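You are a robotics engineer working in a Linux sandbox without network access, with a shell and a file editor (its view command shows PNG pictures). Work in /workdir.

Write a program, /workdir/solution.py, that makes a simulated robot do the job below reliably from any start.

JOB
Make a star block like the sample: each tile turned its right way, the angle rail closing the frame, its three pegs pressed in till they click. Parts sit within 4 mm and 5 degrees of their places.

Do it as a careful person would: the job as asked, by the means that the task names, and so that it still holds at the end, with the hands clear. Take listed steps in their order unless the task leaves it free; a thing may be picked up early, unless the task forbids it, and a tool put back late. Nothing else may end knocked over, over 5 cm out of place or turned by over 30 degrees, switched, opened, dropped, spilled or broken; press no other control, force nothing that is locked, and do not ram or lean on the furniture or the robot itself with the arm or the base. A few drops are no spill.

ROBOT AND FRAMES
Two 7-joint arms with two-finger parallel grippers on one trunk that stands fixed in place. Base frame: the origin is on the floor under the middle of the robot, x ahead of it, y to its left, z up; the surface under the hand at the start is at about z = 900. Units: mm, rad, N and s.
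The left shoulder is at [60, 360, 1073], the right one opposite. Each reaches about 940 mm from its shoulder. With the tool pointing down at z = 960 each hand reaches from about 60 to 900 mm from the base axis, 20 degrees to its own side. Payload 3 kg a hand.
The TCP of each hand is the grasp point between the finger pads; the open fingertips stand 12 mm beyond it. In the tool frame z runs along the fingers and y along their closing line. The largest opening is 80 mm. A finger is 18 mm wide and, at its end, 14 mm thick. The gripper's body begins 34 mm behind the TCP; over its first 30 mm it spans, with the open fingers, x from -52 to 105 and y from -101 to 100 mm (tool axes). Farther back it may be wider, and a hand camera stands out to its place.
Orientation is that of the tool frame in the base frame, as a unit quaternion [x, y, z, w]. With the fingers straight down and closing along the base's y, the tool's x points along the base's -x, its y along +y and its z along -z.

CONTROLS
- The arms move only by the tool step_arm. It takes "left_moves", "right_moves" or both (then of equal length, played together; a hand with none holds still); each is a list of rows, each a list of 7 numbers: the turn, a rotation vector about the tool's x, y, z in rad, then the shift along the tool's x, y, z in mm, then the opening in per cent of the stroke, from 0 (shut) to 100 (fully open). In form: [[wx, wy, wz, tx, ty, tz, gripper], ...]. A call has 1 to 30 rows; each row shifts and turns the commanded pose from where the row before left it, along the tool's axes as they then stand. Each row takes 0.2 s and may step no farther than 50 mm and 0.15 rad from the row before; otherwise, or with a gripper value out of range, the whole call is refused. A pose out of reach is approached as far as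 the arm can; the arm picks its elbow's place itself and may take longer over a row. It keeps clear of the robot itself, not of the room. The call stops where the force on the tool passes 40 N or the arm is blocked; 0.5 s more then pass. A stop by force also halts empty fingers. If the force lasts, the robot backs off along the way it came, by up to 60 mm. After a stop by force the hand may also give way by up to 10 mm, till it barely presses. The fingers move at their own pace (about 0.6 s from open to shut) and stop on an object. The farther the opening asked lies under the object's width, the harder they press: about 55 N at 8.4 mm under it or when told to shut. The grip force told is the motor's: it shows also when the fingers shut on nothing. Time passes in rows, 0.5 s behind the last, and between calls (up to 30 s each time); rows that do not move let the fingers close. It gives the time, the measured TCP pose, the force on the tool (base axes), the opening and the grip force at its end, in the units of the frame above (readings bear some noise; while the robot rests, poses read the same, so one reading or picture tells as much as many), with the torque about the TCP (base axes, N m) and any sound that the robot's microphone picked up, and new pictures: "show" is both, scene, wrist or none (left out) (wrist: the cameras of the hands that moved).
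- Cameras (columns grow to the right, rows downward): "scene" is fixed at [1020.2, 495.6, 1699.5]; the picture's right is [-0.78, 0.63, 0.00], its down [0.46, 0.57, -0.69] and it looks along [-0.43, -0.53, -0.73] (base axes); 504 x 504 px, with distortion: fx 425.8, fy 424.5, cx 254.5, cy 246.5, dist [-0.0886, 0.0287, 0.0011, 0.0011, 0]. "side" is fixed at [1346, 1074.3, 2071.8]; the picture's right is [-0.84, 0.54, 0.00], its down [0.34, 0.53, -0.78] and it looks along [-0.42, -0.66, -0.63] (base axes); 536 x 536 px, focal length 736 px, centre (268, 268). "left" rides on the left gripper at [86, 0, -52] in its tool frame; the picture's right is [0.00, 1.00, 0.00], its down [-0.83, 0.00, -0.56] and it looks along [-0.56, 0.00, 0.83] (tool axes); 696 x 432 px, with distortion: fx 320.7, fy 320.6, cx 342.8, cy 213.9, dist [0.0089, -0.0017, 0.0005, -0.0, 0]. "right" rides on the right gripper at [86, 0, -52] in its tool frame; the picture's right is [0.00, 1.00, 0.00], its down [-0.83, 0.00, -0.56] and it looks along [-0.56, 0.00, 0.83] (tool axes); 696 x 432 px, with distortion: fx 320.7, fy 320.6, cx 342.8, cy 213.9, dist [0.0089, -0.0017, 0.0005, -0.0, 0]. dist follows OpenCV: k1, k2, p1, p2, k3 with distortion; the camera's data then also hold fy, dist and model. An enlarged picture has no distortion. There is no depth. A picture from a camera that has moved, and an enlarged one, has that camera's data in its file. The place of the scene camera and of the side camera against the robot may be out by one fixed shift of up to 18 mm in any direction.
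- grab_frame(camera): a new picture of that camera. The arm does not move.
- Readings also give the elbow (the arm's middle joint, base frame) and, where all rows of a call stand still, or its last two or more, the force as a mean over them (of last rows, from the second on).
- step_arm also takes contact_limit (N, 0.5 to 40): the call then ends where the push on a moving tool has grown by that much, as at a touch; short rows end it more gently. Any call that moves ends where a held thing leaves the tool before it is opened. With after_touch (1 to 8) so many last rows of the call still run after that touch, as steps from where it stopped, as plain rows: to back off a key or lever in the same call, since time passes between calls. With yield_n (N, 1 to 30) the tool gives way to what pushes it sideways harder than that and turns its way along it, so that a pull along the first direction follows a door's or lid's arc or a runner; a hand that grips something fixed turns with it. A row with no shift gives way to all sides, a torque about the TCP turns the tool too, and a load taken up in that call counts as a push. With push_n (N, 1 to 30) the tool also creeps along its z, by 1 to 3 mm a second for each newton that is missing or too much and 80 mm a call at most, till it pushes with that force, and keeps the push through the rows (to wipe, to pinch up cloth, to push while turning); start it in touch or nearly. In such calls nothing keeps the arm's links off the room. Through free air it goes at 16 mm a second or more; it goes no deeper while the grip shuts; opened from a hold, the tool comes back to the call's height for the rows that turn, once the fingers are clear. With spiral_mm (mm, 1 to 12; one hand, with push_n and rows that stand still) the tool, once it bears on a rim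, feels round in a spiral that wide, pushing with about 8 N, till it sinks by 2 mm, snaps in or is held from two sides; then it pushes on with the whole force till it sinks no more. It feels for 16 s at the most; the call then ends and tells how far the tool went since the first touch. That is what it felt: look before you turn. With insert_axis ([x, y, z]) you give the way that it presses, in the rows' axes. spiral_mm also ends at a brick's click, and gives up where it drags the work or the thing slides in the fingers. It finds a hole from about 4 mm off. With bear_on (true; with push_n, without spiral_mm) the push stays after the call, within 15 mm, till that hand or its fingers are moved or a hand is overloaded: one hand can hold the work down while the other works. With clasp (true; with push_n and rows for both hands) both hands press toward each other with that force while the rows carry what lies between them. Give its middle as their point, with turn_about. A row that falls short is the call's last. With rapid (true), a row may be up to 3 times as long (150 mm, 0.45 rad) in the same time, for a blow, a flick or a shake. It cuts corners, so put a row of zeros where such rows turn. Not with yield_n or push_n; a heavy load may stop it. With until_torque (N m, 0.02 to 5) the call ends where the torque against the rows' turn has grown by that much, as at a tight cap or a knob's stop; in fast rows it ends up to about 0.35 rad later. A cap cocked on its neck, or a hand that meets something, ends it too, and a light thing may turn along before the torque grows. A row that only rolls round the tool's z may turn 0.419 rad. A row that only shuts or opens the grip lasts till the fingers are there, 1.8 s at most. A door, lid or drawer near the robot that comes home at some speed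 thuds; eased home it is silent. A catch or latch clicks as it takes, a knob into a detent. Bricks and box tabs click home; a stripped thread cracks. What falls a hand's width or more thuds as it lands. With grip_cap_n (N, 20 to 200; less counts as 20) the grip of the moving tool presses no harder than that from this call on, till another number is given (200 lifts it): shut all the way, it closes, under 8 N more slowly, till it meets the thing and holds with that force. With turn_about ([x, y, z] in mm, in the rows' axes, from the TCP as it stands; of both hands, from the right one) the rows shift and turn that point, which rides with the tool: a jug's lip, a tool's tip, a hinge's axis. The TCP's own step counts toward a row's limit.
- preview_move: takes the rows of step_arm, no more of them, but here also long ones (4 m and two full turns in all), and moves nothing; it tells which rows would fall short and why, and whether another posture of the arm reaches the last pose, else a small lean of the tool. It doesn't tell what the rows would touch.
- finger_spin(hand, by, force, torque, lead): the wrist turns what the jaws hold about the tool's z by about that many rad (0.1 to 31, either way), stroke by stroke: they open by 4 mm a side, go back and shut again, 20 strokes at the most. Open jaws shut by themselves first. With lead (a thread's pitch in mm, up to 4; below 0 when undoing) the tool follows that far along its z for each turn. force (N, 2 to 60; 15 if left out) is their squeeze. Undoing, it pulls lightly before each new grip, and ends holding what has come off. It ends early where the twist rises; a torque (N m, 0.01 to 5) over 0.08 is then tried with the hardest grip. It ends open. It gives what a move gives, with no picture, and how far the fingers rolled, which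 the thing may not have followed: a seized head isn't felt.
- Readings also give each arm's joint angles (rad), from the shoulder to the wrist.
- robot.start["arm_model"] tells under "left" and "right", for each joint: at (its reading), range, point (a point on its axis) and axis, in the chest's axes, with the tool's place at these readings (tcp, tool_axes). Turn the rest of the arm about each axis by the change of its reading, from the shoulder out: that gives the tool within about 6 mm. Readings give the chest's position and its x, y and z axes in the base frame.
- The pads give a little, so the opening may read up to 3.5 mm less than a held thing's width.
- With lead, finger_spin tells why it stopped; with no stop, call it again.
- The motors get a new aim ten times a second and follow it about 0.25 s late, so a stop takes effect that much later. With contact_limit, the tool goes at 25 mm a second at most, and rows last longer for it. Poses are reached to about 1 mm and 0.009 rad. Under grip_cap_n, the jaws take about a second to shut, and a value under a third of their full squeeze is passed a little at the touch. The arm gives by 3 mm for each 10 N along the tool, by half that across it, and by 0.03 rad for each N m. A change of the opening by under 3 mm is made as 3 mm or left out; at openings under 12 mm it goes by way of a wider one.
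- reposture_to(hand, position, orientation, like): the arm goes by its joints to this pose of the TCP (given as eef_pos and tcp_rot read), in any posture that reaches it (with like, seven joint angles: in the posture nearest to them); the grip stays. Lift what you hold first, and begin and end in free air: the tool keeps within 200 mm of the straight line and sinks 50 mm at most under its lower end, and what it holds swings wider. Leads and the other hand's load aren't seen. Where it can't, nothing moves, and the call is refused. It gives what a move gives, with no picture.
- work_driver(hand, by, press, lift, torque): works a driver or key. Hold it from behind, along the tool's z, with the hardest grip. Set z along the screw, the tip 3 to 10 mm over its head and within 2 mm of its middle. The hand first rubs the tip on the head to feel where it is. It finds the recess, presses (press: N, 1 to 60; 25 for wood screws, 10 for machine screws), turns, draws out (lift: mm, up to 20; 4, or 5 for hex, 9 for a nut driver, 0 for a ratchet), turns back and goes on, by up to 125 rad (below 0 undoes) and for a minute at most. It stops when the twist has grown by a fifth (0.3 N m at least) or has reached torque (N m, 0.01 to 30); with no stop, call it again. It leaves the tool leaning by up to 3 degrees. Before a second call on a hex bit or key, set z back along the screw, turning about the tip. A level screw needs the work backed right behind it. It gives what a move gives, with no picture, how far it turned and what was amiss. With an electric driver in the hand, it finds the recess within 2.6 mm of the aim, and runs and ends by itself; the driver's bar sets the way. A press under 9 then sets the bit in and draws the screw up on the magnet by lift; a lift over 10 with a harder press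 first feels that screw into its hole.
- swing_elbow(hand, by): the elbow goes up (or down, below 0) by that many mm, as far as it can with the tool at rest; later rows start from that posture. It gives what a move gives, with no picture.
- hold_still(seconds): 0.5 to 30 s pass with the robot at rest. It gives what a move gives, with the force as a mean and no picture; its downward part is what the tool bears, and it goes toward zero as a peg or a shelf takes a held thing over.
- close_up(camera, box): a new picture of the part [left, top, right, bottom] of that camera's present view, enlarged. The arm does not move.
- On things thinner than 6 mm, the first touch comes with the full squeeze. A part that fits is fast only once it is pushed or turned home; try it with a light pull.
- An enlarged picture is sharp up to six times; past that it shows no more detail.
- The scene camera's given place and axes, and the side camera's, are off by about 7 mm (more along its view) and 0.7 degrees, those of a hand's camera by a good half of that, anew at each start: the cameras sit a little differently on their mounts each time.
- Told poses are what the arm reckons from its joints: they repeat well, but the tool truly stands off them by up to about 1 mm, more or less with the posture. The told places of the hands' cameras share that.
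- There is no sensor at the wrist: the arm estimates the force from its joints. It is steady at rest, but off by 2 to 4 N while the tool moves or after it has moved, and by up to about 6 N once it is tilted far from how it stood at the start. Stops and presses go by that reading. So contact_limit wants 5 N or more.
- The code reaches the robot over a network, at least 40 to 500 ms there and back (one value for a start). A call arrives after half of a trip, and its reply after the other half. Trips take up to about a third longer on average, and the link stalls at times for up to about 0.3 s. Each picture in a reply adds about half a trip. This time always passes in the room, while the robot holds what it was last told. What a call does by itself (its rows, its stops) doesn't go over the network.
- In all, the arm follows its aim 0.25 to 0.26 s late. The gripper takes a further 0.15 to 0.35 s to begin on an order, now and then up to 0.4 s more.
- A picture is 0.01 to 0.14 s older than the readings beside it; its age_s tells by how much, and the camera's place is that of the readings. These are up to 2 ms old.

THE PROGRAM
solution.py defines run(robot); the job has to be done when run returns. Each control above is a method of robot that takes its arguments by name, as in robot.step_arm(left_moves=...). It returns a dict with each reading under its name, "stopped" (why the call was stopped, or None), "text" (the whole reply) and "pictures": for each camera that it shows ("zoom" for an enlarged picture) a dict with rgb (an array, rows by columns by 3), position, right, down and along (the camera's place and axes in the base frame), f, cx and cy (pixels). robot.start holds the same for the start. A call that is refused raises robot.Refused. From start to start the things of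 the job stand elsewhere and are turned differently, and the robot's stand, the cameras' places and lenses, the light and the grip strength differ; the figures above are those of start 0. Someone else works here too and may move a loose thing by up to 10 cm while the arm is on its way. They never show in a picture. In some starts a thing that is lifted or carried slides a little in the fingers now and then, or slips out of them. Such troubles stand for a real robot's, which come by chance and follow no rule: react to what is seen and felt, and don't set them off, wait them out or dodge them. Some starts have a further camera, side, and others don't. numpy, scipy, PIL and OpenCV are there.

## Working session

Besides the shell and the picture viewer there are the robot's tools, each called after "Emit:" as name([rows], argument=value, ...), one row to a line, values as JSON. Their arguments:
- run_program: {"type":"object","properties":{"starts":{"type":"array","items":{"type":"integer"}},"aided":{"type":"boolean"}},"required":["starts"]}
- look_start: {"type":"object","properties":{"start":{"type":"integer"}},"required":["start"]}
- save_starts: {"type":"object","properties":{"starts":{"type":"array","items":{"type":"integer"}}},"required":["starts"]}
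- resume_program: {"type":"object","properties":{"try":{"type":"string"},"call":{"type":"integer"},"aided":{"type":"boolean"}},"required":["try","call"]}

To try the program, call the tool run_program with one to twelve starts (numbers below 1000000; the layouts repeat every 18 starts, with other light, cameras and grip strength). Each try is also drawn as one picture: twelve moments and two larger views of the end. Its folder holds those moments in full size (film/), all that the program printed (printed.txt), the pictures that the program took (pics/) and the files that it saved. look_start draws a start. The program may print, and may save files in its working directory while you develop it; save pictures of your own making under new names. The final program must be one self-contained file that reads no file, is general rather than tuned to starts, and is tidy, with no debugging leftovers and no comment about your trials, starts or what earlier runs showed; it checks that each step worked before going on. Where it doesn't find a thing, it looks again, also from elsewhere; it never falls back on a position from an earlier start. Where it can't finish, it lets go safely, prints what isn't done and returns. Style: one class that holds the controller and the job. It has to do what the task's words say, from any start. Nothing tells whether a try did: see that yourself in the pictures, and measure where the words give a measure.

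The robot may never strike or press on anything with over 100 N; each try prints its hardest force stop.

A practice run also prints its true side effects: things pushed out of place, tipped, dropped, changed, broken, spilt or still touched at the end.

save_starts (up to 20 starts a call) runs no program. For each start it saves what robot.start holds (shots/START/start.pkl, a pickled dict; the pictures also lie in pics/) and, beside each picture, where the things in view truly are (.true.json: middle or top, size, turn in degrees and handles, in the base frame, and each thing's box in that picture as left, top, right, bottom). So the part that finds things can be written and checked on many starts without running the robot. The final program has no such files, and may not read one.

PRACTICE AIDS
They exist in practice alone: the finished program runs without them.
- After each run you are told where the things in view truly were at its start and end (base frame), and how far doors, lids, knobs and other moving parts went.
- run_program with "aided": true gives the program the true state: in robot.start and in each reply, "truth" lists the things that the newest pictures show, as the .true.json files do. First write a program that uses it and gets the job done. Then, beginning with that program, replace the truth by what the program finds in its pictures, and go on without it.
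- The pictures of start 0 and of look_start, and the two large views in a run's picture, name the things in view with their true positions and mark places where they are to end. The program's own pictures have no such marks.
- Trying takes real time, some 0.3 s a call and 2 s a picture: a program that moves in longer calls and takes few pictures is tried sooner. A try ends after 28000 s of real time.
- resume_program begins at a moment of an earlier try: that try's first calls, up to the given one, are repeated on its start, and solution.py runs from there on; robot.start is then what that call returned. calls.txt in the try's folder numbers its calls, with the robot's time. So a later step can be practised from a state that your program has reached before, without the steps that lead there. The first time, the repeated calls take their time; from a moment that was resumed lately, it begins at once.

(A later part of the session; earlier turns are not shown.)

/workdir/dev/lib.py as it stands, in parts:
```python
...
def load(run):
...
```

```bash
cd /workdir && cat src/finders.py
```

```text
# ---------------------------------------------------------------- finding the parts

PALETTE = {"blue": (-0.21, -0.44), "cream": (0.07, 0.13), "red": (0.8, 0.05), "yellow": (0.22, 0.76),
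           "wood": (0.26, 0.45), "brown": (0.4, 0.32), "green": (-1.0, 0.35)}
KINDS = {"plain": ("cream", "cream"), "blue": ("blue", "cream"), "red": ("red", "yellow")}
LOOKS = {"cream": ["cream", "wood", "brown"], "blue": ["blue"], "red": ["red"], "yellow": ["yellow", "wood"]}
STOCK = {"plain": 4, "blue": 8, "red": 4}
SURE = 0.8      # the share of its edges that must show for a tile to be beyond doubt
CELLS = list(itertools.product(range(4), repeat=2))
TILE_CORNERS = square(TILE / 2, TILE_H)
QUARTERS = np.array([place(frame(yaw=turn), [(8, 0, TILE_H), (12, 0, TILE_H), (15, 8, TILE_H),
                                             (15, 0, TILE_H), (15, -8, TILE_H)])
                     for turn in (0, 90, 180, 270)])


def colour_names(colours):
    gaps = np.linalg.norm(chroma(colours)[..., None, :] - np.array(list(PALETTE.values())), axis=-1)
    return np.array(list(PALETTE))[gaps.argmin(-1)]


def cell_pose(cell, turn=0.0):
    """A tile's place on the board; cells count from the corner of the fixed rails."""
    x, y = INNER - TILE_PITCH * (np.array(cell) + 0.5)
    return frame(x, y, FLOOR_H, turn)


def body_of(kind):
    return PLAIN_TILE if kind == "plain" else HALVED_TILE


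def decode(names, seen=True, agreement=0.7):
    """A tile's kind, or None, from the colours in its quarters, and the turn of its dark half."""
    seen, best = np.broadcast_to(seen, names.shape), (agreement, None, 0)
    for (kind, halves), k in itertools.product(KINDS.items(), range(4)):
        shares = [np.isin(names[rows], LOOKS[colour])[seen[rows]].sum() / max(seen[rows].sum(), 3)
                  for colour, rows in zip(halves, np.roll(range(4), -k).reshape(2, 2))]
        if min(shares) > best[0] + 1e-6:
            best = min(shares), kind, 0 if kind == "plain" else 90 * k
    return best[1:]


def read_tile(view, pose, blinds=(), agreement=0.55):
    """The kind of the tile at this pose, or None, and the pose turned to match its colours."""
    points = place(pose, QUARTERS)
    names = colour_names(sample(view.image, project(view, points)))
    kind, turn = decode(names, in_sight(view, points, blinds), agreement)
    return kind, pose @ frame(yaw=turn)


def on_level(view, pose, z):
    """The level tile standing at height z whose top lies on the same line of sight."""
    top = place(pose, [0, 0, TILE_H])
    top = view.eye + (top - view.eye) * (view.eye[2] - z - TILE_H) / (view.eye[2] - top[2])
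    return frame(top[0], top[1], z, coords(pose)[3])


def ground_under(view, pose, radius):
    """The height of the mat or of the table, whichever shows round this place."""
    ring = place(pose, circle(0, 0, 0, radius, 24)[:, 0])
    return MAT_Z if np.mean(colour_names(colours_at(view, ring)) == "green") > 0.3 else TABLE_Z


def measure_tile(view, guess, blinds, tilt=0.0):
    """The tile that lies about at the guessed pose, or None."""
    kind, pose = read_tile(view, guess, blinds)
    if kind is None or not in_frame(view, place(pose, TILE_CORNERS), 6).all():
        return None
    found = fit(view, body_of(kind), pose, [3, 3, tilt / 3, 6, tilt, tilt], blinds)
    if found.count < 14 or read_tile(view, found.pose, blinds, 0.7)[0] != kind:
        return None
    on_top = found.points[found.points[:, 2] == TILE_H]
    sides = [np.sum(sign * on_top[:, axis] == TILE / 2) for axis in (0, 1) for sign in (1, -1)]
    names = colour_names(sample(view.image, project(view, place(found.pose, QUARTERS))))
    doubt = 0.15 * np.isin(names, ["wood", "brown"]).mean() if kind == "plain" else 0
    if found.quality - doubt < 0.62 or sorted(sides)[1] < 2:
        return None
    return SimpleNamespace(kind=kind, pose=found.pose, quality=found.quality - doubt)


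def measure_hold(view, body, hold):
    """The hold on a part as the hand's camera sees it, or None. A part can slide between the pads."""
    def attempt(x, z, pitch, reach):
        guess = view.tool @ frame(x, 0, z, 0, pitch) @ inverse(hold)
        return fit(view, body, guess, reach, about=hold)

    found = attempt(0, 0, 0, [2, 2, 2, 0, 1.5, 0])
    if found.quality < 0.85:
        slides = itertools.product((0, -4, 4, -8, 8), (0, 4, 8), (0, -6, 6, -12, 12, -18, 18))
        other = max((attempt(*slide, [2.5, 1.5, 2.5, 0, 3.5, 0]) for slide in slides), key=lambda f: f.quality)
        found = other if other.quality > found.quality + 0.1 else found
    x, _, z, _, pitch, _ = coords(inverse(view.tool) @ found.pose @ hold)
    measure_hold.last = found.quality, found.count, coords(inverse(view.tool) @ found.pose @ hold)  #DBG
    return hold @ inverse(frame(x, 0, z, 0, pitch * (abs(pitch) > 1.5))) if found.quality > 0.6 else None


def find_tiles(view, centre, radius, known=(), blinds=()):
    """The tiles that lie on the table or the mat round the centre; known poses are tried first."""
    plan = plan_view(view, (TABLE_Z + MAT_Z) / 2 + TILE_H, centre, radius)
    tiles = []
    for guess in [*known, *search(plan, PLAIN_TILE, 90, 400)]:
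        if all(distance(guess, tile.pose) > 8 for tile in tiles) and read_tile(view, guess, blinds)[0]:
            guess = on_level(view, guess, ground_under(view, guess, 34))
            tiles += filter(None, [measure_tile(view, guess, blinds)])
    return sift(tiles)


def sift(tiles):
    """Of tiles that would overlap, the best seen."""
    kept = []
    for tile in sorted(tiles, key=lambda tile: -tile.quality):
        if all(distance(tile.pose, other.pose) > 0.85 * TILE for other in kept):
            kept.append(tile)
    return kept


def find_board(view, centre):
    """The board's pose in a wide view, or None."""
    hub = frame(*np.mean(BOARD_SHAPE.top, 0))
    strip = np.linspace(-70, 50, 9)
    best = None
    for pose in search(plan_view(view, MAT_Z + FLOOR_H, centre, 450, 2.0), BOARD_SHAPE, 90, 5):
        for turn in (0, 90, 180, 270):
            guess = pose @ hub @ frame(yaw=turn) @ inverse(hub)
            light, dark = ([np.median(colours_at(view, place(guess, points))) for points in
                            ([(at, s, z) for s in strip], [(s, at, z) for s in strip])]
                           for at, z in ((RAIL_SEAT, FLOOR_H), (-RAIL_SEAT, FLOOR_H + RAIL_H)))
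            if min(light) > 1.15 * max(dark):
                found = fit(view, BOARD_SHAPE, guess, [6, 6, 10, 2, 0, 0])
                if found.quality > 0.55 and (best is None or found.count > best.count):
                    best = found
    return None if best is None else frame(*best.pose[:2, 3], MAT_Z, coords(best.pose)[3])


def read_sample(view):
    """The sample's design as {cell: (kind, turn)} and the pose of its face, or None.

    Its red and yellow middle is the anchor, and its four quarters are read together.
    """
    warm = chroma(cv2.GaussianBlur(view.image, (0, 0), 1.0)).sum(-1) > 0.6
    warm = cv2.morphologyEx(warm.astype(np.uint8), cv2.MORPH_OPEN, np.ones((5, 5)))
    blobs = cv2.findContours(warm, cv2.RETR_LIST, cv2.CHAIN_APPROX_NONE)[0]
    anchor = np.float32(square(TILE_PITCH))
    middles = {cell: TILE_PITCH * (1.5 - np.array(cell)) for cell in CELLS}
    for blob in sorted(blobs, key=cv2.contourArea, reverse=True)[:30]:
        hull = cv2.convexHull(blob)
        corners = cv2.approxPolyDP(hull, 0.05 * cv2.arcLength(hull, True), True).astype(np.float32)
        if len(corners) != 4 or cv2.contourArea(corners) < 600:
            continue
        if cv2.contourArea(corners, oriented=True) > 0:
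            corners = corners[::-1].copy()
        warp = cv2.getPerspectiveTransform(anchor[:, :2].copy(), corners)
        design = {}
        for cell in CELLS:
            points = np.concatenate([place(frame(yaw=turn) @ frame(*middles[cell]), QUARTERS)
                                     for turn in (0, 90, 180, 270)], 1)[..., :2]
            pixels = cv2.perspectiveTransform(points, warp)
            design[cell] = decode(colour_names(sample(view.image, pixels)))
        kinds = [kind for kind, _ in design.values()]
        if any(kinds.count(kind) != count for kind, count in STOCK.items()):
            continue
        edges = np.concatenate([place(frame(*middles[cell], -TILE_H, turn), body_of(kind).edges)
                                for cell, (kind, turn) in design.items()])
        face = shape([edges[np.abs(edges[:, :, 2]).max(1) < 0.1]], [])
        rays = (corners[:, 0] - view.centre) / view.focal
        _, turns, shifts, _ = cv2.solvePnPGeneric(anchor, rays, np.eye(3), None, flags=cv2.SOLVEPNP_IPPE)
        fits = []
        for turn, shift in zip(turns, shifts):
            pose = frame(*shift[:, 0])
            pose[:3, :3] = cv2.Rodrigues(turn)[0]
            rough = fit(view, face, view.camera @ pose, [2, 2, 25, 2, 12, 12])
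            fits.append(fit(view, face, rough.pose, [1, 1, 10, 1, 8, 8]))
        best = max(fits, key=lambda found: found.quality)
        if best.quality > 0.5:
            return design, best.pose
    return None


def find_rail(view, centre, radius, blinds, known=()):
    """The pose of the angle rail lying on the mat, or None."""
    plan = plan_view(view, MAT_Z + RAIL_H, centre, radius)
    spine = [(*np.roll([along, 0], k), RAIL_H) for along in range(15, 140, 8) for k in (0, 1)]
    fits = []
    for guess in [*known, *search(plan, RAIL_SHAPE, 360, 12)]:
        points = place(guess, spine)
        seen = in_sight(view, points, blinds)
        if seen.mean() > 0.5 and np.mean(colour_names(colours_at(view, points[seen])) == "green") < 0.1:
            fits.append(fit(view, RAIL_SHAPE, guess, [4, 4, 0, 2, 0, 0], blinds))
    fits = [found for found in fits if found.quality > 0.65 and found.count > 40]
    return max(fits, key=lambda found: found.count).pose if fits else None


def find_holder(view, centre, radius, blinds):
    """The pose of the block that holds the pegs, or None."""
    plan = plan_view(view, TABLE_Z + HOLDER_H, centre, radius)
    heads = [(0, k * PEG_SPACING, HOLDER_H + HEAD_H - 3) for k in (-1, 0, 1)]
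    between = [(x, k * PEG_SPACING, HOLDER_H) for x in (-12, 0, 12) for k in (-0.5, 0.5)]
    fits = []
    for guess in search(plan, HOLDER_SHAPE, 180, 150):
        brass, wood = (colour_names(colours_at(view, place(guess, spots))) for spots in (heads, between))
        if np.sum(brass == "yellow") >= 2 and np.isin(wood, ["wood", "brown", "cream"]).mean() > 0.6:
            fits.append(fit(view, HOLDER_SHAPE, guess, [4, 4, 0, 3, 0, 0], blinds))
    fits = [found for found in fits if found.quality > 0.45 and found.count > 20]
    return max(fits, key=lambda found: found.quality).pose if fits else None
```

```bash
cd /workdir && cat src/motion.py
```

```text
# ---------------------------------------------------------------- controller and job

class StarBlock:
    def __init__(self, robot):
        self.robot, self.reading = robot, robot.start
        self.arms = {hand: self.describe_arm(hand) for hand in ("left", "right")}
        self.hand = None                # the hand at work; the other one is parked
        self.board = self.rail = self.holder = self.design = None
        self.fixtures = []              # solids that the hands keep away from
        self.tiles = []                 # loose tiles
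        self.vacated = []               # places from which a tile was taken
        self.laid = {}                  # cell: the tile's pose on the board

    # ------------------------------------------------------------ arms

    def describe_arm(self, hand):
        model = self.reading["arm_model"][hand]
        point, axis = np.array(model["point"]), np.array(model["axis"])
        flange = np.array(model["tcp"]) - point[5]
        back = abs(flange @ axis[6])
        lens = self.reading["pictures"][hand]
        twist = np.degrees(model["range"][6]) * (1 if hand == "left" else -1)
        return SimpleNamespace(
            shoulder=point[0] + self.reading["chest position"], back=back,
            aside=np.sqrt(flange @ flange - back ** 2), twist=(twist.min() + 14, twist.max() - 14),
            span=np.linalg.norm(point[3] - point[0]) + np.linalg.norm(point[5] - point[3]) - 7,
            aim=stance_of(self.tool(hand), 0.0), opening=STROKE, mount=np.eye(4), balance=np.ones(3),
            focal=lens["f"], centre=(lens["cx"], lens["cy"]), size=np.array(lens["rgb"].shape[1::-1]))

    def tool(self, hand):
        pose = np.eye(4)
        pose[:3, :3] = Rotation.from_quat(self.reading[hand + "_tcp_rot"]).as_matrix()
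        pose[:3, 3] = self.reading[hand + "_eef_pos"]
        return pose

    def overreach(self, hand, stance):
        """By how much the wrist would be too far from the shoulder."""
        arm, pose = self.arms[hand], tool_pose(stance)
        line = pose[:3, 3] - arm.back * pose[:3, 2] - arm.shoulder
        along = line @ pose[:3, 2]
        return np.hypot(along, np.sqrt(line @ line - along ** 2) - arm.aside) - arm.span

    def reachable(self, hand, stance):
        arm, pose = self.arms[hand], tool_pose(stance)
        line = pose[:2, 3] - arm.back * pose[:2, 2] - arm.shoulder[:2]
        twist = stance[3] - np.degrees(np.arctan2(line[1], line[0]))
        return (arm.twist[0] < twist < arm.twist[1] and np.linalg.norm(line) > 280
                and self.overreach(hand, stance) < 0)

    def stance_for(self, hand, pose):
        """The stance in which the arm reaches this pose of the tool, or None."""
        stance = stance_of(pose, np.mean(self.arms[hand].twist))
        for turns in (0, 360, -360):
            if self.reachable(hand, stance + [0, 0, 0, turns, 0, 0]):
                return stance + [0, 0, 0, turns, 0, 0]
        return None

    def within_reach(self, hand, stance):
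        """The stance, drawn toward the shoulder as far as the arm needs."""
        stance = np.array(stance, float)
        inward = self.arms[hand].shoulder[:2] - stance[:2]
        while self.overreach(hand, stance) > 3:
            stance[:2] += 2 * inward / np.linalg.norm(inward)
        return stance

    def send(self, hand, stances, **options):
        """Play one row for each stance. Returns why the arm stopped, or None."""
        arm = self.arms[hand]
        for first in range(0, len(stances), 30):
            rows, pose = [], tool_pose(arm.aim)
            for stance in stances[first:first + 30]:
                step, pose = inverse(pose) @ tool_pose(stance), tool_pose(stance)
                turn = Rotation.from_matrix(step[:3, :3]).as_rotvec()
                rows.append(np.r_[turn, step[:3, 3], arm.opening / STROKE * 100].tolist())
            self.reading = self.robot.step_arm(**{hand + "_moves": rows}, **options)
            actual = stance_of(self.tool(hand), stance[3])
            miss = actual - stance
            if self.reading["stopped"] or np.abs(miss).max() > 3:
                self.note('STOP', hand, (self.reading['stopped'] or '')[:70], stance, miss)  #DBG
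                arm.aim = actual
                return self.reading["stopped"] or "the hand fell short"
            arm.aim = stance + 0.2 * miss
        return None

    def move(self, hand, *waypoints, pace=45.0, opening=None, **options):
        """Go through the waypoints in straight lines, by at most pace mm a row."""
        arm = self.arms[hand]
        if opening is not None:
            arm.opening = float(np.clip(opening, 0, STROKE))
        stances, start = [], arm.aim
        for goal in waypoints:
            change = np.asarray(goal, float) - start
            turn = np.hypot(abs(change[3]) + 0.5 * abs(change[4]), np.hypot(*change[4:]))
            count = max(1, int(np.ceil(max(np.linalg.norm(change[:3]) / pace, turn / 8.0))))
            stances += [self.within_reach(hand, start + change * k / count) for k in range(1, count)]
            start = start + change
            stances += [start, start]
        return self.send(hand, stances, **options)

    def grip(self, hand, opening):
        self.arms[hand].opening = float(np.clip(opening, 0, STROKE))
        self.send(hand, [self.arms[hand].aim])
        return self.reading[hand + "_width"]

    def parts(self, but=None):
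        """The solids of everything that lies on and round the board."""
        bodies = [(PLAIN_TILE, self.board @ pose) for pose in self.laid.values()]
        bodies += [(PLAIN_TILE, tile.pose) for tile in self.tiles if tile.quality > SURE]
        bodies += [(BOARD_SHAPE, self.board), (RAIL_SHAPE, self.rail), (HOLDER_SHAPE, self.holder)]
        return [solid for body, pose in bodies if pose is not None and pose is not but
                for solid in solids(body, pose)]

    def clearance(self, stance, opening, but=None):
        """The spare room of a hand that comes down to this stance."""
        points, needs = hand_points(opening)
        points = place(tool_pose(stance), points)
        gaps = points[:, 2] - TABLE_Z + 1
        for back, low, high in self.parts(but) + self.fixtures:
            local = place(back, points)
            gaps = np.minimum(gaps, np.maximum((local - high).max(1), (low - local)[:, :2].max(1)))
        return (gaps - needs).min()

    def travel(self, hand, goal, floor=OVERHEAD, **options):
        """Go to a stance, crossing no lower than floor and turning where there is room."""
        start, opening = self.arms[hand].aim, self.arms[hand].opening
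        first, last = (self.within_reach(hand, raised(end, max(0, floor - end[2]))) for end in (start, goal))
        ways = [[first, last], [first, np.r_[last[:3], first[3:]], last],
                [first, np.r_[first[:3], last[3:]], last]]
        if self.board is not None:
            middle = place(self.board, [-100, -50, max(first[2], last[2]) - MAT_Z])
            ways.append([first, np.r_[middle, first[3:]], np.r_[middle, last[3:]], last])
        ways = [[self.within_reach(hand, stance) for stance in way] for way in ways]

        def room(way):
            return min(0.0, *(self.clearance(a + (b - a) * k / 10, opening)
                              for a, b in zip(way, way[1:]) for k in range(1, 10)))

        way = ways[0] if room(ways[0]) == 0 else max(ways, key=room)
        way = [b for a, b in zip([start, *way], [*way, goal]) if np.abs(b - a).max() > 0.5]
        return self.move(hand, *way, **options) if way else None

    def use(self, hand):
        """Make this the working hand and park the other one."""
        if hand != self.hand:
            self.park("left" if hand == "right" else "right")
            self.hand = hand

    def park(self, hand):
        side = 1 if hand == "left" else -1
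        aim = self.arms[hand].aim
        above = self.within_reach(hand, raised(aim, max(0, 1080 - aim[2])))
        self.move(hand, above, [450, side * 250, 1220, 0, 0, 0], [330, side * 520, 1250, 0, 0, 0])

    # ------------------------------------------------------------ looking

    def look(self, hand, points=None):
        """A picture from the hand's camera; with points, enlarged to the part that holds them."""
        arm, tool, width = self.arms[hand], self.tool(hand), self.reading[hand + "_width"]
        if points is None:
            picture = self.robot.grab_frame(camera=hand)["pictures"][hand]
        else:
            local = place(inverse(tool @ arm.mount @ CAMERA), points)
            pixels = local[:, :2] / local[:, 2:] * arm.focal + arm.centre
            half = arm.size / 2 * np.clip((np.ptp(pixels, axis=0) / arm.size).max(), 1 / 6, 0.99)
            middle = np.clip((pixels.min(0) + pixels.max(0)) / 2, half, arm.size - half)
            box = np.r_[middle - half, middle + half].round().astype(int).tolist()
            picture = self.robot.close_up(camera=hand, box=box)["pictures"]["zoom"]
        self.keep(picture, tool, arm, width)  #DBG
        return make_view(picture, tool, arm.mount, arm.balance, width)

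    def viewpoint(self, hand, point, away, yaw=None, pitch=0.0):
        """The stance nearest to that yaw and pitch from which the camera faces the point."""
        yaw = self.arms[hand].aim[3] if yaw is None else yaw
        target = place(CAMERA, [0, -0.06 * away, away])
        options = itertools.product(np.arange(-300, 301, 10), np.arange(-30, 36, 5))
        for turn, lean in sorted(options, key=lambda o: abs(o[0]) / 4 + abs(o[1] - pitch)):
            stance = np.array([0, 0, 0, yaw + turn, lean, 0], float)
            stance[:3] = point - place(tool_pose(stance), target)
            if self.reachable(hand, stance) and self.clearance(stance, STROKE) > 5:
                return stance
        return None

    def inspect(self, hand, point, away, yaw=0.0, pitch=15.0, radius=None):
        """Look at a point from that far away, enlarging a square of the radius if one is given."""
        stance = self.viewpoint(hand, point, away, yaw, pitch)
        if stance is not None:
            self.travel(hand, stance, opening=0)
        return self.look(hand, radius and point + square(radius))
```

```bash
cd /workdir && cat src/job.py; cat dev/debug.py dev/build.py dev/lib.py dev/ed.py
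```

```text
    # ------------------------------------------------------------ getting to know the scene

    def locate_board(self):
        """Find the board in a wide view and calibrate the right camera on it."""
        self.use("right")
        for x, y, yaw in ((540, -175, 0), (500, -50, 20), (500, -300, 0), (450, 100, 30), (420, -175, 0)):
            self.travel("right", np.array([x, y, 1260, yaw, 15, 0.0]), opening=0)
            self.board = find_board(self.look("right"), (x + 160, y))
            if self.board is not None and self.calibrate_camera("right", 20.0):
                return
        raise RuntimeError("I can't find the board")

    def calibrate_camera(self, hand, trust):
        """Learn the camera's true place on the hand and its colour cast from views of the board."""
        arm, views, fits = self.arms[hand], [], []
        side = 1 if hand == "right" else -1
        for yaw, pitch, away in ((0, 25, 300), (0, -15, 260), (90, 10, 280), (180, 25, 300)):
            view = self.inspect(hand, place(self.board, [0, 0, FLOOR_H]), away, side * yaw, pitch, 118)
            found = fit(view, BOARD_SHAPE, self.board, [12, 12, 14, 2, 0, 0])
            found = fit(view, BOARD_SHAPE, found.pose, [3, 3, 3, 1, 1.5, 1.5])
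            self.note("cal", hand, arm.aim, found.quality)  #DBG
            if found.quality > 0.65:
                views.append(view)
                fits.append(found)
        if len(views) < 3:
            return False
        mount, board, spread = calibrate(views, fits, self.board, trust)
        self.note("mount", hand, coords(inverse(CAMERA) @ mount @ CAMERA), coords(board), spread)  #DBG
        if spread > 1.0:
            return False
        floor = list(itertools.product(range(-60, 61, 10), range(-60, 61, 10), [FLOOR_H]))
        colours = np.concatenate([colours_at(view, place(found.pose, floor)) for view, found in zip(views, fits)])
        red, blue = np.median(chroma(colours), 0) - (0.26, 0.42)
        arm.mount, arm.balance = mount, arm.balance * np.exp([-red, 0, blue])
        self.board = frame(*board[:2, 3], MAT_Z, coords(board)[3])
        return True

    def study_sample(self):
        """Read the design off the sample, and keep the hands away from that side of the table."""
        for x, y, yaw in ((60, -360, -70), (60, -300, -50), (300, 0, 0), (60, 360, 70)):
            view = self.inspect("right", place(self.board, [x, y, 90]), 470, yaw, -25)
            found = read_sample(view)
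            if found is None:
                continue
            closer = read_sample(self.look("right", place(found[1], square(150))))
            if closer is not None and closer[0] == found[0]:
                self.design, face = closer
                self.fixtures.append((inverse(face), np.array([-104, -104, -200]), np.array([104, 104, 17])))
                self.note("sample", "".join(k[0] + str(t // 90) for k, t in self.design.values()))  #DBG
                return
        raise RuntimeError("I can't read the sample")

    def wanted(self, kind):
        """How many tiles of a kind are still to be laid."""
        return sum(self.design[cell][0] == kind for cell in CELLS if cell not in self.laid)

    def note_tiles(self, view, centre, radius):
        """Bring the list of loose tiles up to date with a view. Returns those seen in it."""
        known = [tile.pose for tile in self.tiles if np.linalg.norm(tile.pose[:2, 3] - centre[:2]) < radius]
        blinds = solids(BOARD_SHAPE, self.board)
        blinds += [solid for pose in self.laid.values() for solid in solids(PLAIN_TILE, self.board @ pose)]
        seen = []
        for tile in find_tiles(view, centre, radius, known, blinds):
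            rivals = [other for other in self.tiles if distance(tile.pose, other.pose) < 0.85 * TILE]
            for other in rivals:
                if other.kind == tile.kind and distance(tile.pose, other.pose) < 5:
                    tile.quality = max(tile.quality, other.quality) + 0.03
            if self.within_area(tile.pose) and all(tile.quality >= min(other.quality, 0.88) for other in rivals):
                self.tiles = [other for other in self.tiles if all(other is not rival for rival in rivals)] + [tile]
                seen.append(tile)
        return seen

    def within_area(self, pose):
        """Whether a loose thing could lie here: off the board and clear of the fixtures."""
        on_board = np.abs(place(inverse(self.board), pose[:3, 3])[:2]).max() < BOARD + 15
        return not on_board and not any(np.all((low < place(back, pose[:3, 3])) & (place(back, pose[:3, 3]) < high))
                                        for back, low, high in self.fixtures)

    def survey(self):
        """Look round the board till all tiles that are still wanted, the rail and the pegs are found."""
        self.use("right")
        self.tiles = []
        for x, y, away, yaw in ((-60, -150, 370, 0), (-90, 190, 370, 20), (-190, 380, 330, 30), (30, 130, 300, 0),
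                                (30, -190, 300, 0), (-200, -150, 300, 0), (-200, 130, 300, 0)):
            point = place(self.board, [x, y, 0])
            view = self.inspect("right", point, away, yaw)
            self.note_tiles(view, point, 340)
            if self.rail is None:
                self.rail = find_rail(view, point, 340, solids(BOARD_SHAPE, self.board, 1))
            if self.holder is None:
                self.holder = find_holder(view, point, 340, [])
            good = [tile.kind for tile in self.tiles if tile.quality > SURE]
            self.note("survey", x, y, len(self.tiles), len(good), self.rail is not None, self.holder is not None)  #DBG
            if (all(good.count(kind) >= self.wanted(kind) for kind in STOCK)
                    and self.rail is not None and self.holder is not None):
                break

    def view_board(self, blinds=()):
        """Look down on the board and measure anew where it lies."""
        view = self.inspect(self.hand, place(self.board, [0, 0, FLOOR_H]), 250, 0, 20, 125)
        found = fit(view, BOARD_SHAPE, self.board, [6, 6, 0, 3, 0, 0], [*self.parts(self.board), *blinds])
        self.note("board", found.quality, coords(inverse(self.board) @ found.pose)[[0, 1, 3]])  #DBG
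        if found.quality < 0.55:
            raise RuntimeError("I have lost sight of the board")
        self.board = found.pose
        return view

    # ------------------------------------------------------------ handling

    def holds(self, hand, tile):
        """The ways to take a tile, each with its hold (the tool's pose in the tile's frame)."""
        for lean, side in itertools.product(LEANS, (0, 90, 180, 270)):
            back = 24 * np.sin(np.radians(lean))
            hold = frame(yaw=side) @ tool_pose([back, 0, 4 + lowest(lean), 0, lean, 0])
            stance = self.stance_for(hand, tile.pose @ hold)
            opening = stance is not None and self.widest_opening(stance, tile.pose)
            if opening:
                cost = abs(lean) / 4 + (58 - opening) / 3
                yield SimpleNamespace(hand=hand, tile=tile, hold=hold, stance=stance, cost=cost)

    def widest_opening(self, stance, pose):
        return next((opening for opening in (58, 52, 48, 45) if self.clearance(stance, opening, pose) > 0.5), None)

    def setting(self, hand, hold, cell, turn):
        """Where to set a held tile down: short of its cell, with room for the finger between."""
        goal = cell_pose(cell, turn)
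        axis = int(np.argmax(np.abs((goal @ hold)[:2, 1])))
        ahead, aside = np.eye(3)[axis], np.eye(3)[1 - axis]
        for gap in (19, 31, 43, 55, 67):
            guided = gap < 35 or cell[1 - axis] == 0
            pose = frame(*(-gap * ahead - (0.3 if guided else 1.5) * aside)) @ goal
            stance = self.stance_for(hand, self.board @ pose @ hold)
            if stance is not None and pose[axis, 3] > 16 - BOARD and self.clearance(stance, 44) > 0:
                return SimpleNamespace(pose=pose, stance=stance, axis=axis, gap=gap, turn=turn,
                                       aside=self.board[:3, :3] @ aside)
        return None

    def direct_way(self, tiles, cell):
        """The best way for the right hand to bring one of the tiles to the cell, or None."""
        kind, turn = self.design[cell]
        options = [way for tile in tiles for way in self.holds("right", tile)]
        best, least = None, np.inf
        for way in sorted(options, key=lambda way: way.cost):
            for each in (0, 90, 180, 270) if kind == "plain" else [turn]:
                setting = way.cost < least and self.setting("right", way.hold, cell, each)
                if setting:
                    cost = way.cost + (setting.gap - 19) / 12 + abs(setting.stance[3] - way.stance[3]) / 200
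                    if cost < least:
                        best, least, way.turn = way, cost, each
        return best

    def fetch(self, tiles, cell):
        """Move a tile that can't be laid from where it is to a free place from which it can."""
        places = sorted(self.vacated, key=lambda pose: distance(pose, self.board @ frame(-200, -50)))
        options = [way for hand in ("right", "left") for tile in tiles for way in self.holds(hand, tile)]
        for way in sorted(options, key=lambda way: way.cost + (way.hand == "left")):
            for spot, turn in itertools.product(places, (0, 45, -45, 90, -90, 135, -135, 180)):
                moved = SimpleNamespace(**vars(way.tile))
                moved.pose = frame(*spot[:3, 3], coords(way.tile.pose)[3] + turn)
                stance = self.stance_for(way.hand, moved.pose @ way.hold)
                if (stance is None or self.clearance(stance, 48) < 2 or not self.vacant(spot)
                        or not self.direct_way([moved], cell)):
                    continue
                self.note("fetch", way.hand, way.stance, stance)  #DBG
                if self.take(way):
                    self.travel(way.hand, raised(stance, 35))
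                    hold = self.check_hold(way.hand, body_of(way.tile.kind), way.hold, TILE)
                    if hold is not None:
                        self.set_down(way.hand, stance_of(moved.pose @ hold, stance[3]), 48)
                        self.tiles.append(moved)
                return True
        return False

    def vacant(self, pose):
        """Whether a tile could be set down here, turned any way."""
        spots = place(pose, [(x, y, 0) for x in range(-30, 31, 10) for y in range(-30, 31, 10)])
        return not any(np.all((low < local)[:, :2] & (local < high)[:, :2], 1).any()
                       for back, low, high in self.parts() for local in [place(back, spots)])

    def take(self, way):
        """Look at the tile from close by and pick it up. Returns whether it is in the hand."""
        hand, tile = way.hand, way.tile
        self.use(hand)
        self.travel(hand, stance_of(tool_pose(way.stance) @ frame(z=-75), way.stance[3]), opening=58)
        seen = self.note_tiles(self.look(hand), tile.pose[:3, 3], 140)
        self.tiles = [other for other in self.tiles if other is not tile]
        fresh = next((other for other in seen if other.kind == tile.kind and distance(other.pose, tile.pose) < 10), None)
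        self.note("take", hand, tile.kind, way.stance, fresh and coords(inverse(tile.pose) @ fresh.pose)[:4], fresh and fresh.quality)  #DBG
        if fresh is None:
            return False
        turn = coords(inverse(fresh.pose) @ tile.pose)[3]
        if tile.kind == "plain":
            fresh.pose = fresh.pose @ frame(yaw=turn - wrap(turn, 90))
        elif abs(turn) > 20:
            return False
        stance = stance_of(fresh.pose @ way.hold, way.stance[3])
        opening = self.widest_opening(stance, fresh.pose)
        if opening is None or self.overreach(hand, stance) > 5:
            return False
        if not self.grasp(hand, stance, opening, TILE):
            return False
        self.tiles = [other for other in self.tiles if other is not fresh]
        self.vacated.append(fresh.pose)
        return True

    def grasp(self, hand, stance, opening, width):
        """Come down round a part of that width, close on it and lift. Returns whether it is held."""
        self.move(hand, self.within_reach(hand, raised(stance, 20)), opening=opening)
        stopped = self.move(hand, stance, contact_limit=10)
        held = not stopped and abs(self.grip(hand, width - 8.4) - width + 1) < 3.5
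        self.note("  grasp", opening, bool(stopped), self.reading[hand + "_width"], self.reading[hand + "_grip_force"])  #DBG
        if not held:
            self.grip(hand, opening)
        self.move(hand, self.within_reach(hand, raised(self.arms[hand].aim, 25)), pace=15)
        return held

    def check_hold(self, hand, body, hold, width):
        """The hold as it now is, or None if the part has slipped out."""
        if self.reading[hand + "_width"] < width - 5 or self.reading["stopped"]:
            self.note("SLIP", self.reading[hand + "_width"], self.arms[hand].aim)  #DBG
            return None
        seen = measure_hold(self.look(hand), body, hold)
        self.note("  hold", *measure_hold.last)  #DBG
        return hold if seen is None else seen

    def set_down(self, hand, stance, opening, aside=np.zeros(3)):
        """Lower the load beside its place, slide it over by aside, let go and lift the hand."""
        beside = stance - np.r_[aside, 0, 0, 0]
        self.move(hand, self.within_reach(hand, raised(beside, 22)))
        stopped = self.move(hand, raised(beside, 1.5), raised(stance, 1.5), raised(stance, 0.3), contact_limit=8)
        self.note("  down", bool(stopped), stance_of(self.tool(hand), stance[3]) - stance, self.reading[hand + "_ft_force"])  #DBG
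        if stopped and self.arms[hand].aim[2] > stance[2] + 6:
            self.move(hand, self.within_reach(hand, raised(beside, 35)))
            return False
        self.grip(hand, opening)
        self.move(hand, self.within_reach(hand, raised(self.arms[hand].aim, 26)), pace=15)
        return True

    def push(self, point, ahead, run, but=None):
        """With the flank of the shut fingers, push over the last run mm up to the point.

        The point's height is that of the fingertips.
        """
        hand, heading = self.hand, np.degrees(np.arctan2(ahead[1], ahead[0]))
        tips = np.array([(x, y, z) for x, y in rectangle(FINGER_W / 2, FINGER_T) for z in (TIP, TIP - 8)])
        options = []
        for lean, yaw in itertools.product((0, 5, -5, 10, -10, 15, -15, 20, -20), (-90, 90)):
            for pitch, roll in ((lean, 0), (0, lean)):
                pose = tool_pose([0, 0, 0, heading + yaw, pitch, roll])
                corners = place(pose, tips)
                pose[:3, 3] = point - (corners @ ahead).max() * ahead - [0, 0, corners[:, 2].min()]
                end = self.stance_for(hand, pose)
                if end is not None:
                    options.append((abs(lean) + abs(end[3] - self.arms[hand].aim[3]) / 30, len(options), end))
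        for _, _, end in sorted(options):
            start = end - np.r_[run * ahead, 0, 0, 0]
            if min(self.clearance(stance, 0, but) for stance in (start, end - np.r_[4 * ahead, 0, 0, 0])) < 0:
                continue
            self.travel(hand, raised(start, 20), floor=start[2] + 20, opening=0)
            stopped = self.move(hand, start, contact_limit=8) or self.move(hand, end, contact_limit=12)
            self.note("  push", end, bool(stopped), stance_of(self.tool(hand), end[3]) - end, self.reading[hand + "_ft_force"])  #DBG
            back = self.arms[hand].aim - np.r_[3 * ahead, 0, 0, 0]
            self.move(hand, back, self.within_reach(hand, raised(back, 30)))
            return not stopped
        self.note("  no push", point, ahead)  #DBG
        return False

    # ------------------------------------------------------------ the tiles

    def push_tile(self, pose, cell, axis, extra=0.0):
        """Push the tile at this pose on the board along one axis into its cell."""
        goal = cell_pose(cell)[:3, 3]
        point = pose[:3, 3] + [0, 0, 4]
        point[axis] = goal[axis] - TILE / 2 + extra
        run = point[axis] - place(pose, TILE_CORNERS)[:, axis].min() + 5
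        return self.push(place(self.board, point), self.board[:3, axis], run)

    def seat(self, cell, pose, turn):
        """Check the tile that should be in the cell and nudge it home. Returns whether it is there."""
        kind, goal = self.design[cell][0], cell_pose(cell, turn)
        for attempt in range(5):
            view = self.view_board(solids(PLAIN_TILE, self.board @ pose, 3))
            rough = fit(view, body_of(kind), self.board @ pose, [9, 9, 0, 10, 0, 0], self.parts())
            tile = measure_tile(view, rough.pose, self.parts())
            if tile is None or tile.kind != kind:
                self.note("  NOT SEATED", rough.quality, coords(inverse(self.board) @ rough.pose))  #DBG
                return False
            pose = inverse(self.board) @ tile.pose
            short, askew = (goal - pose)[:2, 3], wrap(coords(inverse(goal) @ pose)[3], 90 if kind == "plain" else 360)
            self.note("  seat", cell, short, askew, tile.quality)  #DBG
            if abs(askew) > 30:
                return False
            if short.max() < (1.3 if attempt < 2 else 2.5) and abs(askew) < (2 if attempt < 2 else 4):
                self.laid[cell] = pose
                return True
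            axis = int(np.argmax(short))
            self.push_tile(pose, cell, axis, 0.4 * (attempt + 1))
            pose[axis, 3] = goal[axis, 3]
        return False

    def lay(self, cell):
        kind, surveyed = self.design[cell][0], False
        for _ in range(10):
            tiles = [tile for tile in self.tiles if tile.kind == kind]
            tiles = [tile for tile in tiles if tile.quality > SURE] or tiles
            way = self.direct_way(tiles, cell)
            if way is None:
                if not self.fetch(tiles, cell):
                    if surveyed:
                        break
                    self.survey()
                    surveyed = True
                continue
            if not self.take(way):
                continue
            setting = self.setting("right", way.hold, cell, way.turn)
            self.travel("right", self.within_reach("right", raised(setting.stance, 30)))
            hold = self.check_hold("right", body_of(kind), way.hold, TILE)
            if hold is None:
                continue
            setting = self.setting("right", hold, cell, way.turn) or setting
            if not self.set_down("right", setting.stance, 44, 4 * setting.aside):
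                raise RuntimeError("a tile won't go down")
            self.push_tile(setting.pose, cell, setting.axis)
            if self.seat(cell, cell_pose(cell, way.turn), way.turn):
                return
        raise RuntimeError(f"I can't get a {kind} tile into row {cell[0] + 1}, column {cell[1] + 1}")

    # ------------------------------------------------------------ the rail

    def rail_way(self):
        """The best way to take the rail by a leg and set it down beside the tiles, or None."""
        options = []
        for axis, along, side, lean in itertools.product((0, 1), (42, 32, 56), (0, 180), LEANS):
            ahead, aside = np.eye(3)[axis], np.eye(3)[1 - axis]
            grip = frame(*along * aside, 90 * (1 - axis) + side)
            hold = grip @ tool_pose([0, 0, 3.5 + lowest(lean), 0, lean, 0])
            slant = frame(*along * aside, 3 * (2 * axis - 1)) @ frame(*-along * aside)
            pose = frame(*-16.5 * ahead - 1.5 * aside) @ frame(RAIL_SEAT, RAIL_SEAT, FLOOR_H) @ slant
            stance, landing = (self.stance_for("right", each @ hold) for each in (self.rail, self.board @ pose))
            if stance is None or landing is None or abs(landing[3] - stance[3]) > 185:
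                continue
            if self.clearance(stance, 36, self.rail) > 0.5 and self.clearance(landing, 22, self.rail) > -1:
                options.append(SimpleNamespace(hold=hold, stance=stance, pose=pose, axis=axis,
                                               cost=abs(lean) / 4 + abs(along - 42) / 8 + axis))
        return min(options, key=lambda way: way.cost, default=None)

    def bring_rail(self):
        """Carry the rail onto the board. Returns whether it was set down there."""
        way = self.rail_way()
        if way is None:
            raise RuntimeError("I can't get hold of the rail")
        self.travel("right", stance_of(tool_pose(way.stance) @ frame(z=-110), way.stance[3]), opening=36)
        known, self.rail = self.rail, None
        self.rail = find_rail(self.look("right"), known[:3, 3], 200, self.parts(), [known])
        self.note("rail", way.stance, self.rail is not None and coords(inverse(known) @ self.rail))  #DBG
        if self.rail is None or distance(self.rail, known) > 10:
            return False
        if not self.grasp("right", stance_of(self.rail @ way.hold, way.stance[3]), 36, RAIL_W):
            return False
        self.rail = None
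        landing = self.stance_for("right", self.board @ way.pose @ way.hold)
        self.travel("right", self.within_reach("right", raised(landing, 30)))
        hold = self.check_hold("right", RAIL_SHAPE, way.hold, RAIL_W)
        if hold is None:
            return False
        landing = stance_of(self.board @ way.pose @ hold, landing[3])
        if not self.set_down("right", landing, 22, 2.5 * self.board[:3, 1 - way.axis]):
            raise RuntimeError("the rail won't go down")
        self.rail = self.board @ way.pose
        return True

    def push_rail(self, axis, along):
        """Push a leg till the finger meets the board's side below it, so that the two are flush."""
        point = np.array([along, along, FLOOR_H - 5])
        point[axis] = 0.8 - BOARD
        face = place(inverse(self.board) @ self.rail, np.roll([[-RAIL_W / 2, along - RAIL_SEAT + k] for k in (-12, 12)], axis, 1) @ np.eye(2, 3))
        run = point[axis] - min(face[:, axis].min(), -BOARD) + 6
        self.push(place(self.board, point), self.board[:3, axis], run, self.rail)

    def seat_rail(self):
        """Push the rail home till its holes stand over those of the board. Returns whether they do."""
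        for attempt in range(10):
            view = self.view_board()
            found = fit(view, RAIL_SHAPE, self.rail, [20, 20, 0, 5, 0, 0], self.parts(self.rail))
            found = fit(view, RAIL_SHAPE, found.pose, [3, 3, 0, 1.5, 0, 0], self.parts(self.rail))
            short = RAIL_HOLES + RAIL_SEAT - place(inverse(self.board) @ found.pose, RAIL_HOLES @ np.eye(2, 3))[:, :2]
            self.note("  rail seat", found.quality, short)  #DBG
            if found.quality < 0.6:
                return False
            self.rail = found.pose
            if np.abs(short).max() < 0.6 + 0.08 * attempt:
                return True
            legs = [(short[[0, 1 + axis], axis], axis) for axis in (0, 1)]
            (corner, end), axis = max(legs, key=lambda leg: leg[0].max())
            along = -48 if min(corner, end) > 0.5 * max(corner, end) else 55 if end > corner else -75
            self.push_rail(axis, along)
        return False

    def close_frame(self):
        self.use("right")
        for _ in range(4):
            if self.rail is None:
                self.survey()
            if self.rail is not None and self.bring_rail() and self.seat_rail():
                return
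        raise RuntimeError("I can't close the frame with the rail")

    # ------------------------------------------------------------ the whole job

    def work(self):
        self.locate_board()
        self.fixtures.append((inverse(self.board), np.array([-165, -700, 0]), np.array([400, -342, 300])))
        self.study_sample()
        self.use("left")
        if not self.calibrate_camera("left", 0.7):
            raise RuntimeError("I can't calibrate the left camera")
        self.survey()
        for cell in CELLS:
            self.lay(cell)
        self.close_frame()


def run(robot):
    job = StarBlock(robot)
    try:
        job.work()
    except RuntimeError as trouble:
        print("Not done:", trouble)
    job.park(job.hand)


def _fmt(x):
    if isinstance(x, (float, np.floating)): return "%.2f" % x
    if isinstance(x, (np.ndarray, list)):
        try: return "[" + " ".join("%.1f" % v for v in np.ravel(x)) + "]"
        except Exception: pass
    return str(x)
def _note(self, *a):
    with open("log.txt", "a") as f:
        f.write("%5.0f p%d c%d " % (self.reading["time_s"], getattr(self, "npic", 0) - 1, getattr(self.robot, "ncall", 0)) + " ".join(_fmt(x) for x in a) + "\n")
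def _keep(self, picture, tool, arm, width):
    import pickle
    self.npic = getattr(self, "npic", 0) + 1
    p = {k: v for k, v in picture.items() if k != "rgb"}
    st = {k: getattr(self, k) for k in vars(self) if k not in ("robot", "reading")}
    with open("views.pk", "ab") as f: pickle.dump((p, tool, arm.mount, arm.balance, width, st, getattr(self.robot, "ncall", 0)), f)
StarBlock.note, StarBlock.keep = _note, _keep
class _Count:
    def __init__(self, robot): self.r, self.ncall, self.start, self.Refused = robot, 0, robot.start, robot.Refused
    def __getattr__(self, name):
        f = getattr(self.r, name)
        def call(**k):
            self.ncall += 1
            out = f(**k)
            snd = [l for l in out.get("text", "").split("\n") if "sound" in l.lower() or "heard" in l.lower()]
            if snd:
                with open("log.txt", "a") as g: g.write("      c%d SOUND %s\n" % (self.ncall, snd))
            return out
        return call
_run = run
def run(robot):
    import traceback, time
    t = time.process_time()
    try: _run(_Count(robot))
    except Exception: print(traceback.format_exc()[-900:])
    print("cpu %.0f" % (time.process_time() - t))
import sys,os
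src=''.join(open(f'/workdir/src/{n}.py').read() for n in ('head','vision','finders','motion','job'))
if 'final' in sys.argv:
    src=''.join(l for l in src.splitlines(True) if '#DBG' not in l)
else:
    src+=open('/workdir/dev/debug.py').read()
    for extra in sys.argv[1:]: src+=open(extra).read()
compile(src,'solution.py','exec')
open('/workdir/solution.py','w').write(src); print(len(src.splitlines()),'lines')
import sys, json, glob, pickle, time, os
import numpy as np, cv2
np.set_printoptions(precision=2,suppress=True,linewidth=160)
exec(open('/workdir/src/head.py').read()+open('/workdir/src/vision.py').read()+open('/workdir/src/finders.py').read())
def start_view(s,hand='right'):
    d=pickle.load(open(f'/workdir/shots/{s}/start.pkl','rb'))
    T=np.eye(4); T[:3,:3]=Rotation.from_quat(d[hand+'_tcp_rot']).as_matrix(); T[:3,3]=d[hand+'_eef_pos']
    th={}
    for f in glob.glob(f'/workdir/shots/{s}/pics/*.true.json'):
        for t in json.load(open(f))['things']: th[tuple(t['centre'])]=t
    return make_view(d['pictures'][hand],T,np.eye(4),np.ones(3),80),list(th.values())
def draw(im,view,body,pose,col=(255,0,255),k=1):
    ok=in_sight(view,place(pose,body.edges.mean(1)),solids(body,pose,-0.4))
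    for a,b in project(view,place(pose,body.edges[ok])):
        cv2.line(im,tuple(int(x) for x in ((a+.5)*k-.5)*16),tuple(int(x) for x in ((b+.5)*k-.5)*16),col,1,cv2.LINE_AA,4)
def show(ims,cols=2,out='/workdir/dev/a.png',w=696,h=432):
    ims=[cv2.resize(np.clip(i,0,255).astype(np.uint8),(w,h),interpolation=cv2.INTER_AREA) for i in ims]
    while len(ims)%cols: ims.append(ims[0]*0)
    cv2.imwrite(out,np.vstack([np.hstack(ims[i:i+cols]) for i in range(0,len(ims),cols)])[...,::-1])
exec(open('/workdir/src/motion.py').read()+open('/workdir/src/job.py').read())
StarBlock.note=lambda self,*a: print(*a)
def load(run):
    d=glob.glob(f'/workdir/runs/{run}')[0]; out=[]
    files=[f for f in sorted(glob.glob(d+'/pics/*.png')) if not os.path.basename(f).startswith('000')]
    with open(d+'/views.pk','rb') as f:
        while True:
            try: out.append(pickle.load(f))
            except EOFError: break
    files=files[-len(out):]
    def get(k):
        p,tool,mount,bal,width,st,nc=out[k]
        v=make_view({**p,'rgb':cv2.imread(files[k])[...,::-1]},tool,mount,bal,width)
        j=StarBlock.__new__(StarBlock); j.__dict__.update(st); v.call=nc
        return v,j
    get.n=len(out)
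    return get
def sub(path,*pairs):
    s=open(path).read()
    for a,b in zip(pairs[::2],pairs[1::2]):
        assert s.count(a)==1,(path,s.count(a),a)
        s=s.replace(a,b)
    open(path,'w').write(s)
def between(path,a,b,new):
    s=open(path).read(); i=s.index(a); j=s.index(b,i+1) if b else len(s)
    open(path,'w').write(s[:i]+new+s[j:])
```

```bash
cd /workdir && ls runs | tail; ls runs/009_start1; sed -n 200,215p runs/009_start1/calls.txt | cut -c1-400; tail -25 runs/009_start1/log.txt; python3 -c "
import pickle
d=pickle.load(open('shots/0/start.pkl','rb'))
import numpy as np
np.set_printoptions(precision=3,suppress=True)
for h in ('left','right'):
    m=d['arm_model'][h]
    for k,v in m.items(): print(h,k,np.array(v))
print([k for k in d])
"
```

```text
007_start14
007_start17
007_start26
007_start29
007_start43
008_start0
008_start1
009_start0
009_start1
009_start5
calls.txt
film
film.png
log.txt
pics
printed.txt
solution.py
views.pk
200 383.8 s step_arm
201 387.7 s step_arm
202 387.9 s close_up
203 390.1 s step_arm
204 391.8 s step_arm
205 393.0 s step_arm
206 394.6 s step_arm
207 396.9 s step_arm
208 397.1 s close_up
209 399.3 s step_arm
210 399.5 s grab_frame
211 400.8 s step_arm
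212 401.1 s grab_frame
213 402.4 s step_arm
214 403.4 s step_arm
215 404.3 s step_arm
  429 p51 c241 STOP right  [769.1 51.7 993.7 3.6 -15.0 0.0] [-93.6 -69.8 59.2 17.6 17.6 -0.6]
  429 p52 c242 take right blue [788.4 53.0 921.2 3.6 -15.0 0.0] [0.3 0.6 0.0 0.1] 1.24
  430 p52 c243 STOP right  [788.7 53.5 941.2 3.7 -15.0 0.0] [-111.1 -70.2 110.4 17.6 17.6 -0.6]
  431 p52 c244 STOP right  [788.7 53.5 921.2 3.7 -15.0 0.0] [-109.1 -70.0 128.0 17.0 17.1 -0.6]
  431 p52 c244   grasp 58 True 58.20 0.00
  433 p52 c246 STOP right  [679.6 -16.5 1074.2 20.7 2.1 -0.6] [0.4 -2.0 -17.9 -0.2 -0.1 -0.4]
  434 p52 c247 STOP right  [769.3 52.3 993.7 3.7 -15.0 -0.0] [-83.5 -66.4 57.1 15.2 15.2 -0.8]
  434 p53 c248 take right blue [788.7 53.5 921.2 3.7 -15.0 0.0] [-0.2 0.2 0.0 -0.2] 1.27
  436 p53 c249 STOP right  [788.5 53.8 941.2 3.5 -15.0 -0.0] [-100.7 -67.9 107.4 15.1 14.9 -0.8]
  437 p53 c250 STOP right  [788.5 53.8 921.2 3.5 -15.0 -0.0] [-98.8 -67.3 125.5 14.8 14.6 -0.8]
  437 p53 c250   grasp 58 True 58.20 0.00
  439 p53 c252 STOP right  [689.8 -13.5 1071.7 18.3 -0.4 -0.8] [1.3 -2.2 -18.5 0.0 -0.0 -0.1]
  440 p53 c253 STOP right  [769.1 52.6 993.7 3.5 -15.0 -0.0] [-76.5 -68.1 58.4 14.2 14.0 -0.9]
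  440 p54 c254 take right blue [788.5 53.8 921.2 3.5 -15.0 -0.0] [0.3 0.0 0.0 0.1] 1.30
  442 p54 c255 STOP right  [788.7 53.8 941.2 3.6 -15.0 0.0] [-94.3 -68.8 109.6 13.6 14.2 -0.9]
  442 p54 c256 STOP right  [788.7 53.8 921.2 3.6 -15.0 0.0] [-92.6 -68.6 127.9 13.1 13.6 -1.0]
  442 p54 c256   grasp 58 True 58.20 0.10
  444 p54 c258 STOP right  [696.1 -14.8 1074.1 16.7 -1.4 -1.0] [0.9 -1.8 -18.9 0.0 0.0 0.0]
  446 p54 c259 STOP right  [769.3 52.6 993.7 3.6 -15.0 0.0] [-67.6 -64.9 56.6 11.9 12.0 -1.3]
  446 p55 c260 take right blue [788.7 53.8 921.2 3.6 -15.0 0.0] [-0.4 0.1 0.0 0.0] 1.33
  447 p55 c261 STOP right  [788.3 53.8 941.2 3.6 -15.0 0.0] [-85.2 -66.6 108.2 11.4 11.9 -1.4]
  448 p55 c262 STOP right  [788.3 53.8 921.2 3.6 -15.0 0.0] [-83.4 -66.7 125.2 11.4 11.5 -1.4]
  448 p55 c262   grasp 58 True 58.20 0.10
  450 p55 c264 STOP right  [704.9 -12.9 1071.4 15.0 -3.5 -1.4] [0.9 -1.4 -17.8 -0.5 -0.1 -0.1]
  451 p55 c265 STOP right  [330.0 -520.0 1250.0 0.0 0.0 0.0] [376.3 504.4 -191.0 14.6 -3.5 -1.4]
left at [ 0.275 -0.197  0.1    1.968  0.02   1.371  0.369]
left range [[-2.862  2.862]
 [-1.728  1.728]
 [-2.862  2.862]
 [ 0.105  3.037]
 [-2.862  2.862]
 [-0.576  3.124]
 [-3.648  2.077]]
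left point [[ 60.  360.    0. ]
 [ 60.  360.    0. ]
 [  0.5 376.8 309.9]
 [ 75.7 347.  326. ]
 [441.4 203.7 330.1]
 [441.4 203.7 330.1]
 [523.3 171.9 223. ]]
left axis [[ 0.     0.    -1.   ]
 [ 0.272  0.962  0.   ]
 [ 0.188 -0.053 -0.981]
 [ 0.365  0.931  0.02 ]
 [-0.914  0.354  0.2  ]
 [ 0.361  0.933 -0.   ]
 [ 0.002 -0.     1.   ]]
left slides [False False False False False False False]
left tcp [523.1 171.9 123. ]
left tool_axes [[-1.    -0.     0.002]
 [-0.     1.     0.   ]
 [-0.002  0.    -1.   ]]
right at [ 0.167 -0.198  0.11   1.997  0.022  1.34   0.274]
right range [[-2.862  2.862]
 [-1.728  1.728]
 [-2.862  2.862]
 [ 0.105  3.037]
 [-2.862  2.862]
 [-0.576  3.124]
 [-3.648  2.077]]
right point [[  60.  -360.     0. ]
 [  60.  -360.     0. ]
 [  -1.2 -370.3  309.8]
 [  76.6 -348.   325.9]
 [ 454.6 -241.5  318.8]
 [ 454.6 -241.5  318.8]
 [ 539.5 -218.   211.8]]
right axis [[ 0.     0.     1.   ]
 [-0.166  0.986  0.   ]
 [-0.194 -0.033  0.981]
 [-0.272  0.962 -0.022]
 [ 0.938  0.26  -0.228]
 [-0.267  0.964 -0.001]
 [ 0.001 -0.    -1.   ]]
right slides [False False False False False False False]
right tcp [ 539.5 -218.1  111.8]
right tool_axes [[-1.     0.004 -0.001]
 [ 0.004  1.    -0.   ]
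 [ 0.001 -0.    -1.   ]]
['stopped', 'text', 'time_s', 'left_eef_pos', 'left_tcp_rot', 'left_ft_force', 'left_ft_torque', 'left_width', 'left_grip_force', 'left_joint angles', 'left_elbow', 'right_eef_pos', 'right_tcp_rot', 'right_ft_force', 'right_ft_torque', 'right_width', 'right_grip_force', 'right_joint angles', 'right_elbow', 'chest position', 'chest axes', 'pictures', 'arm_model']
```

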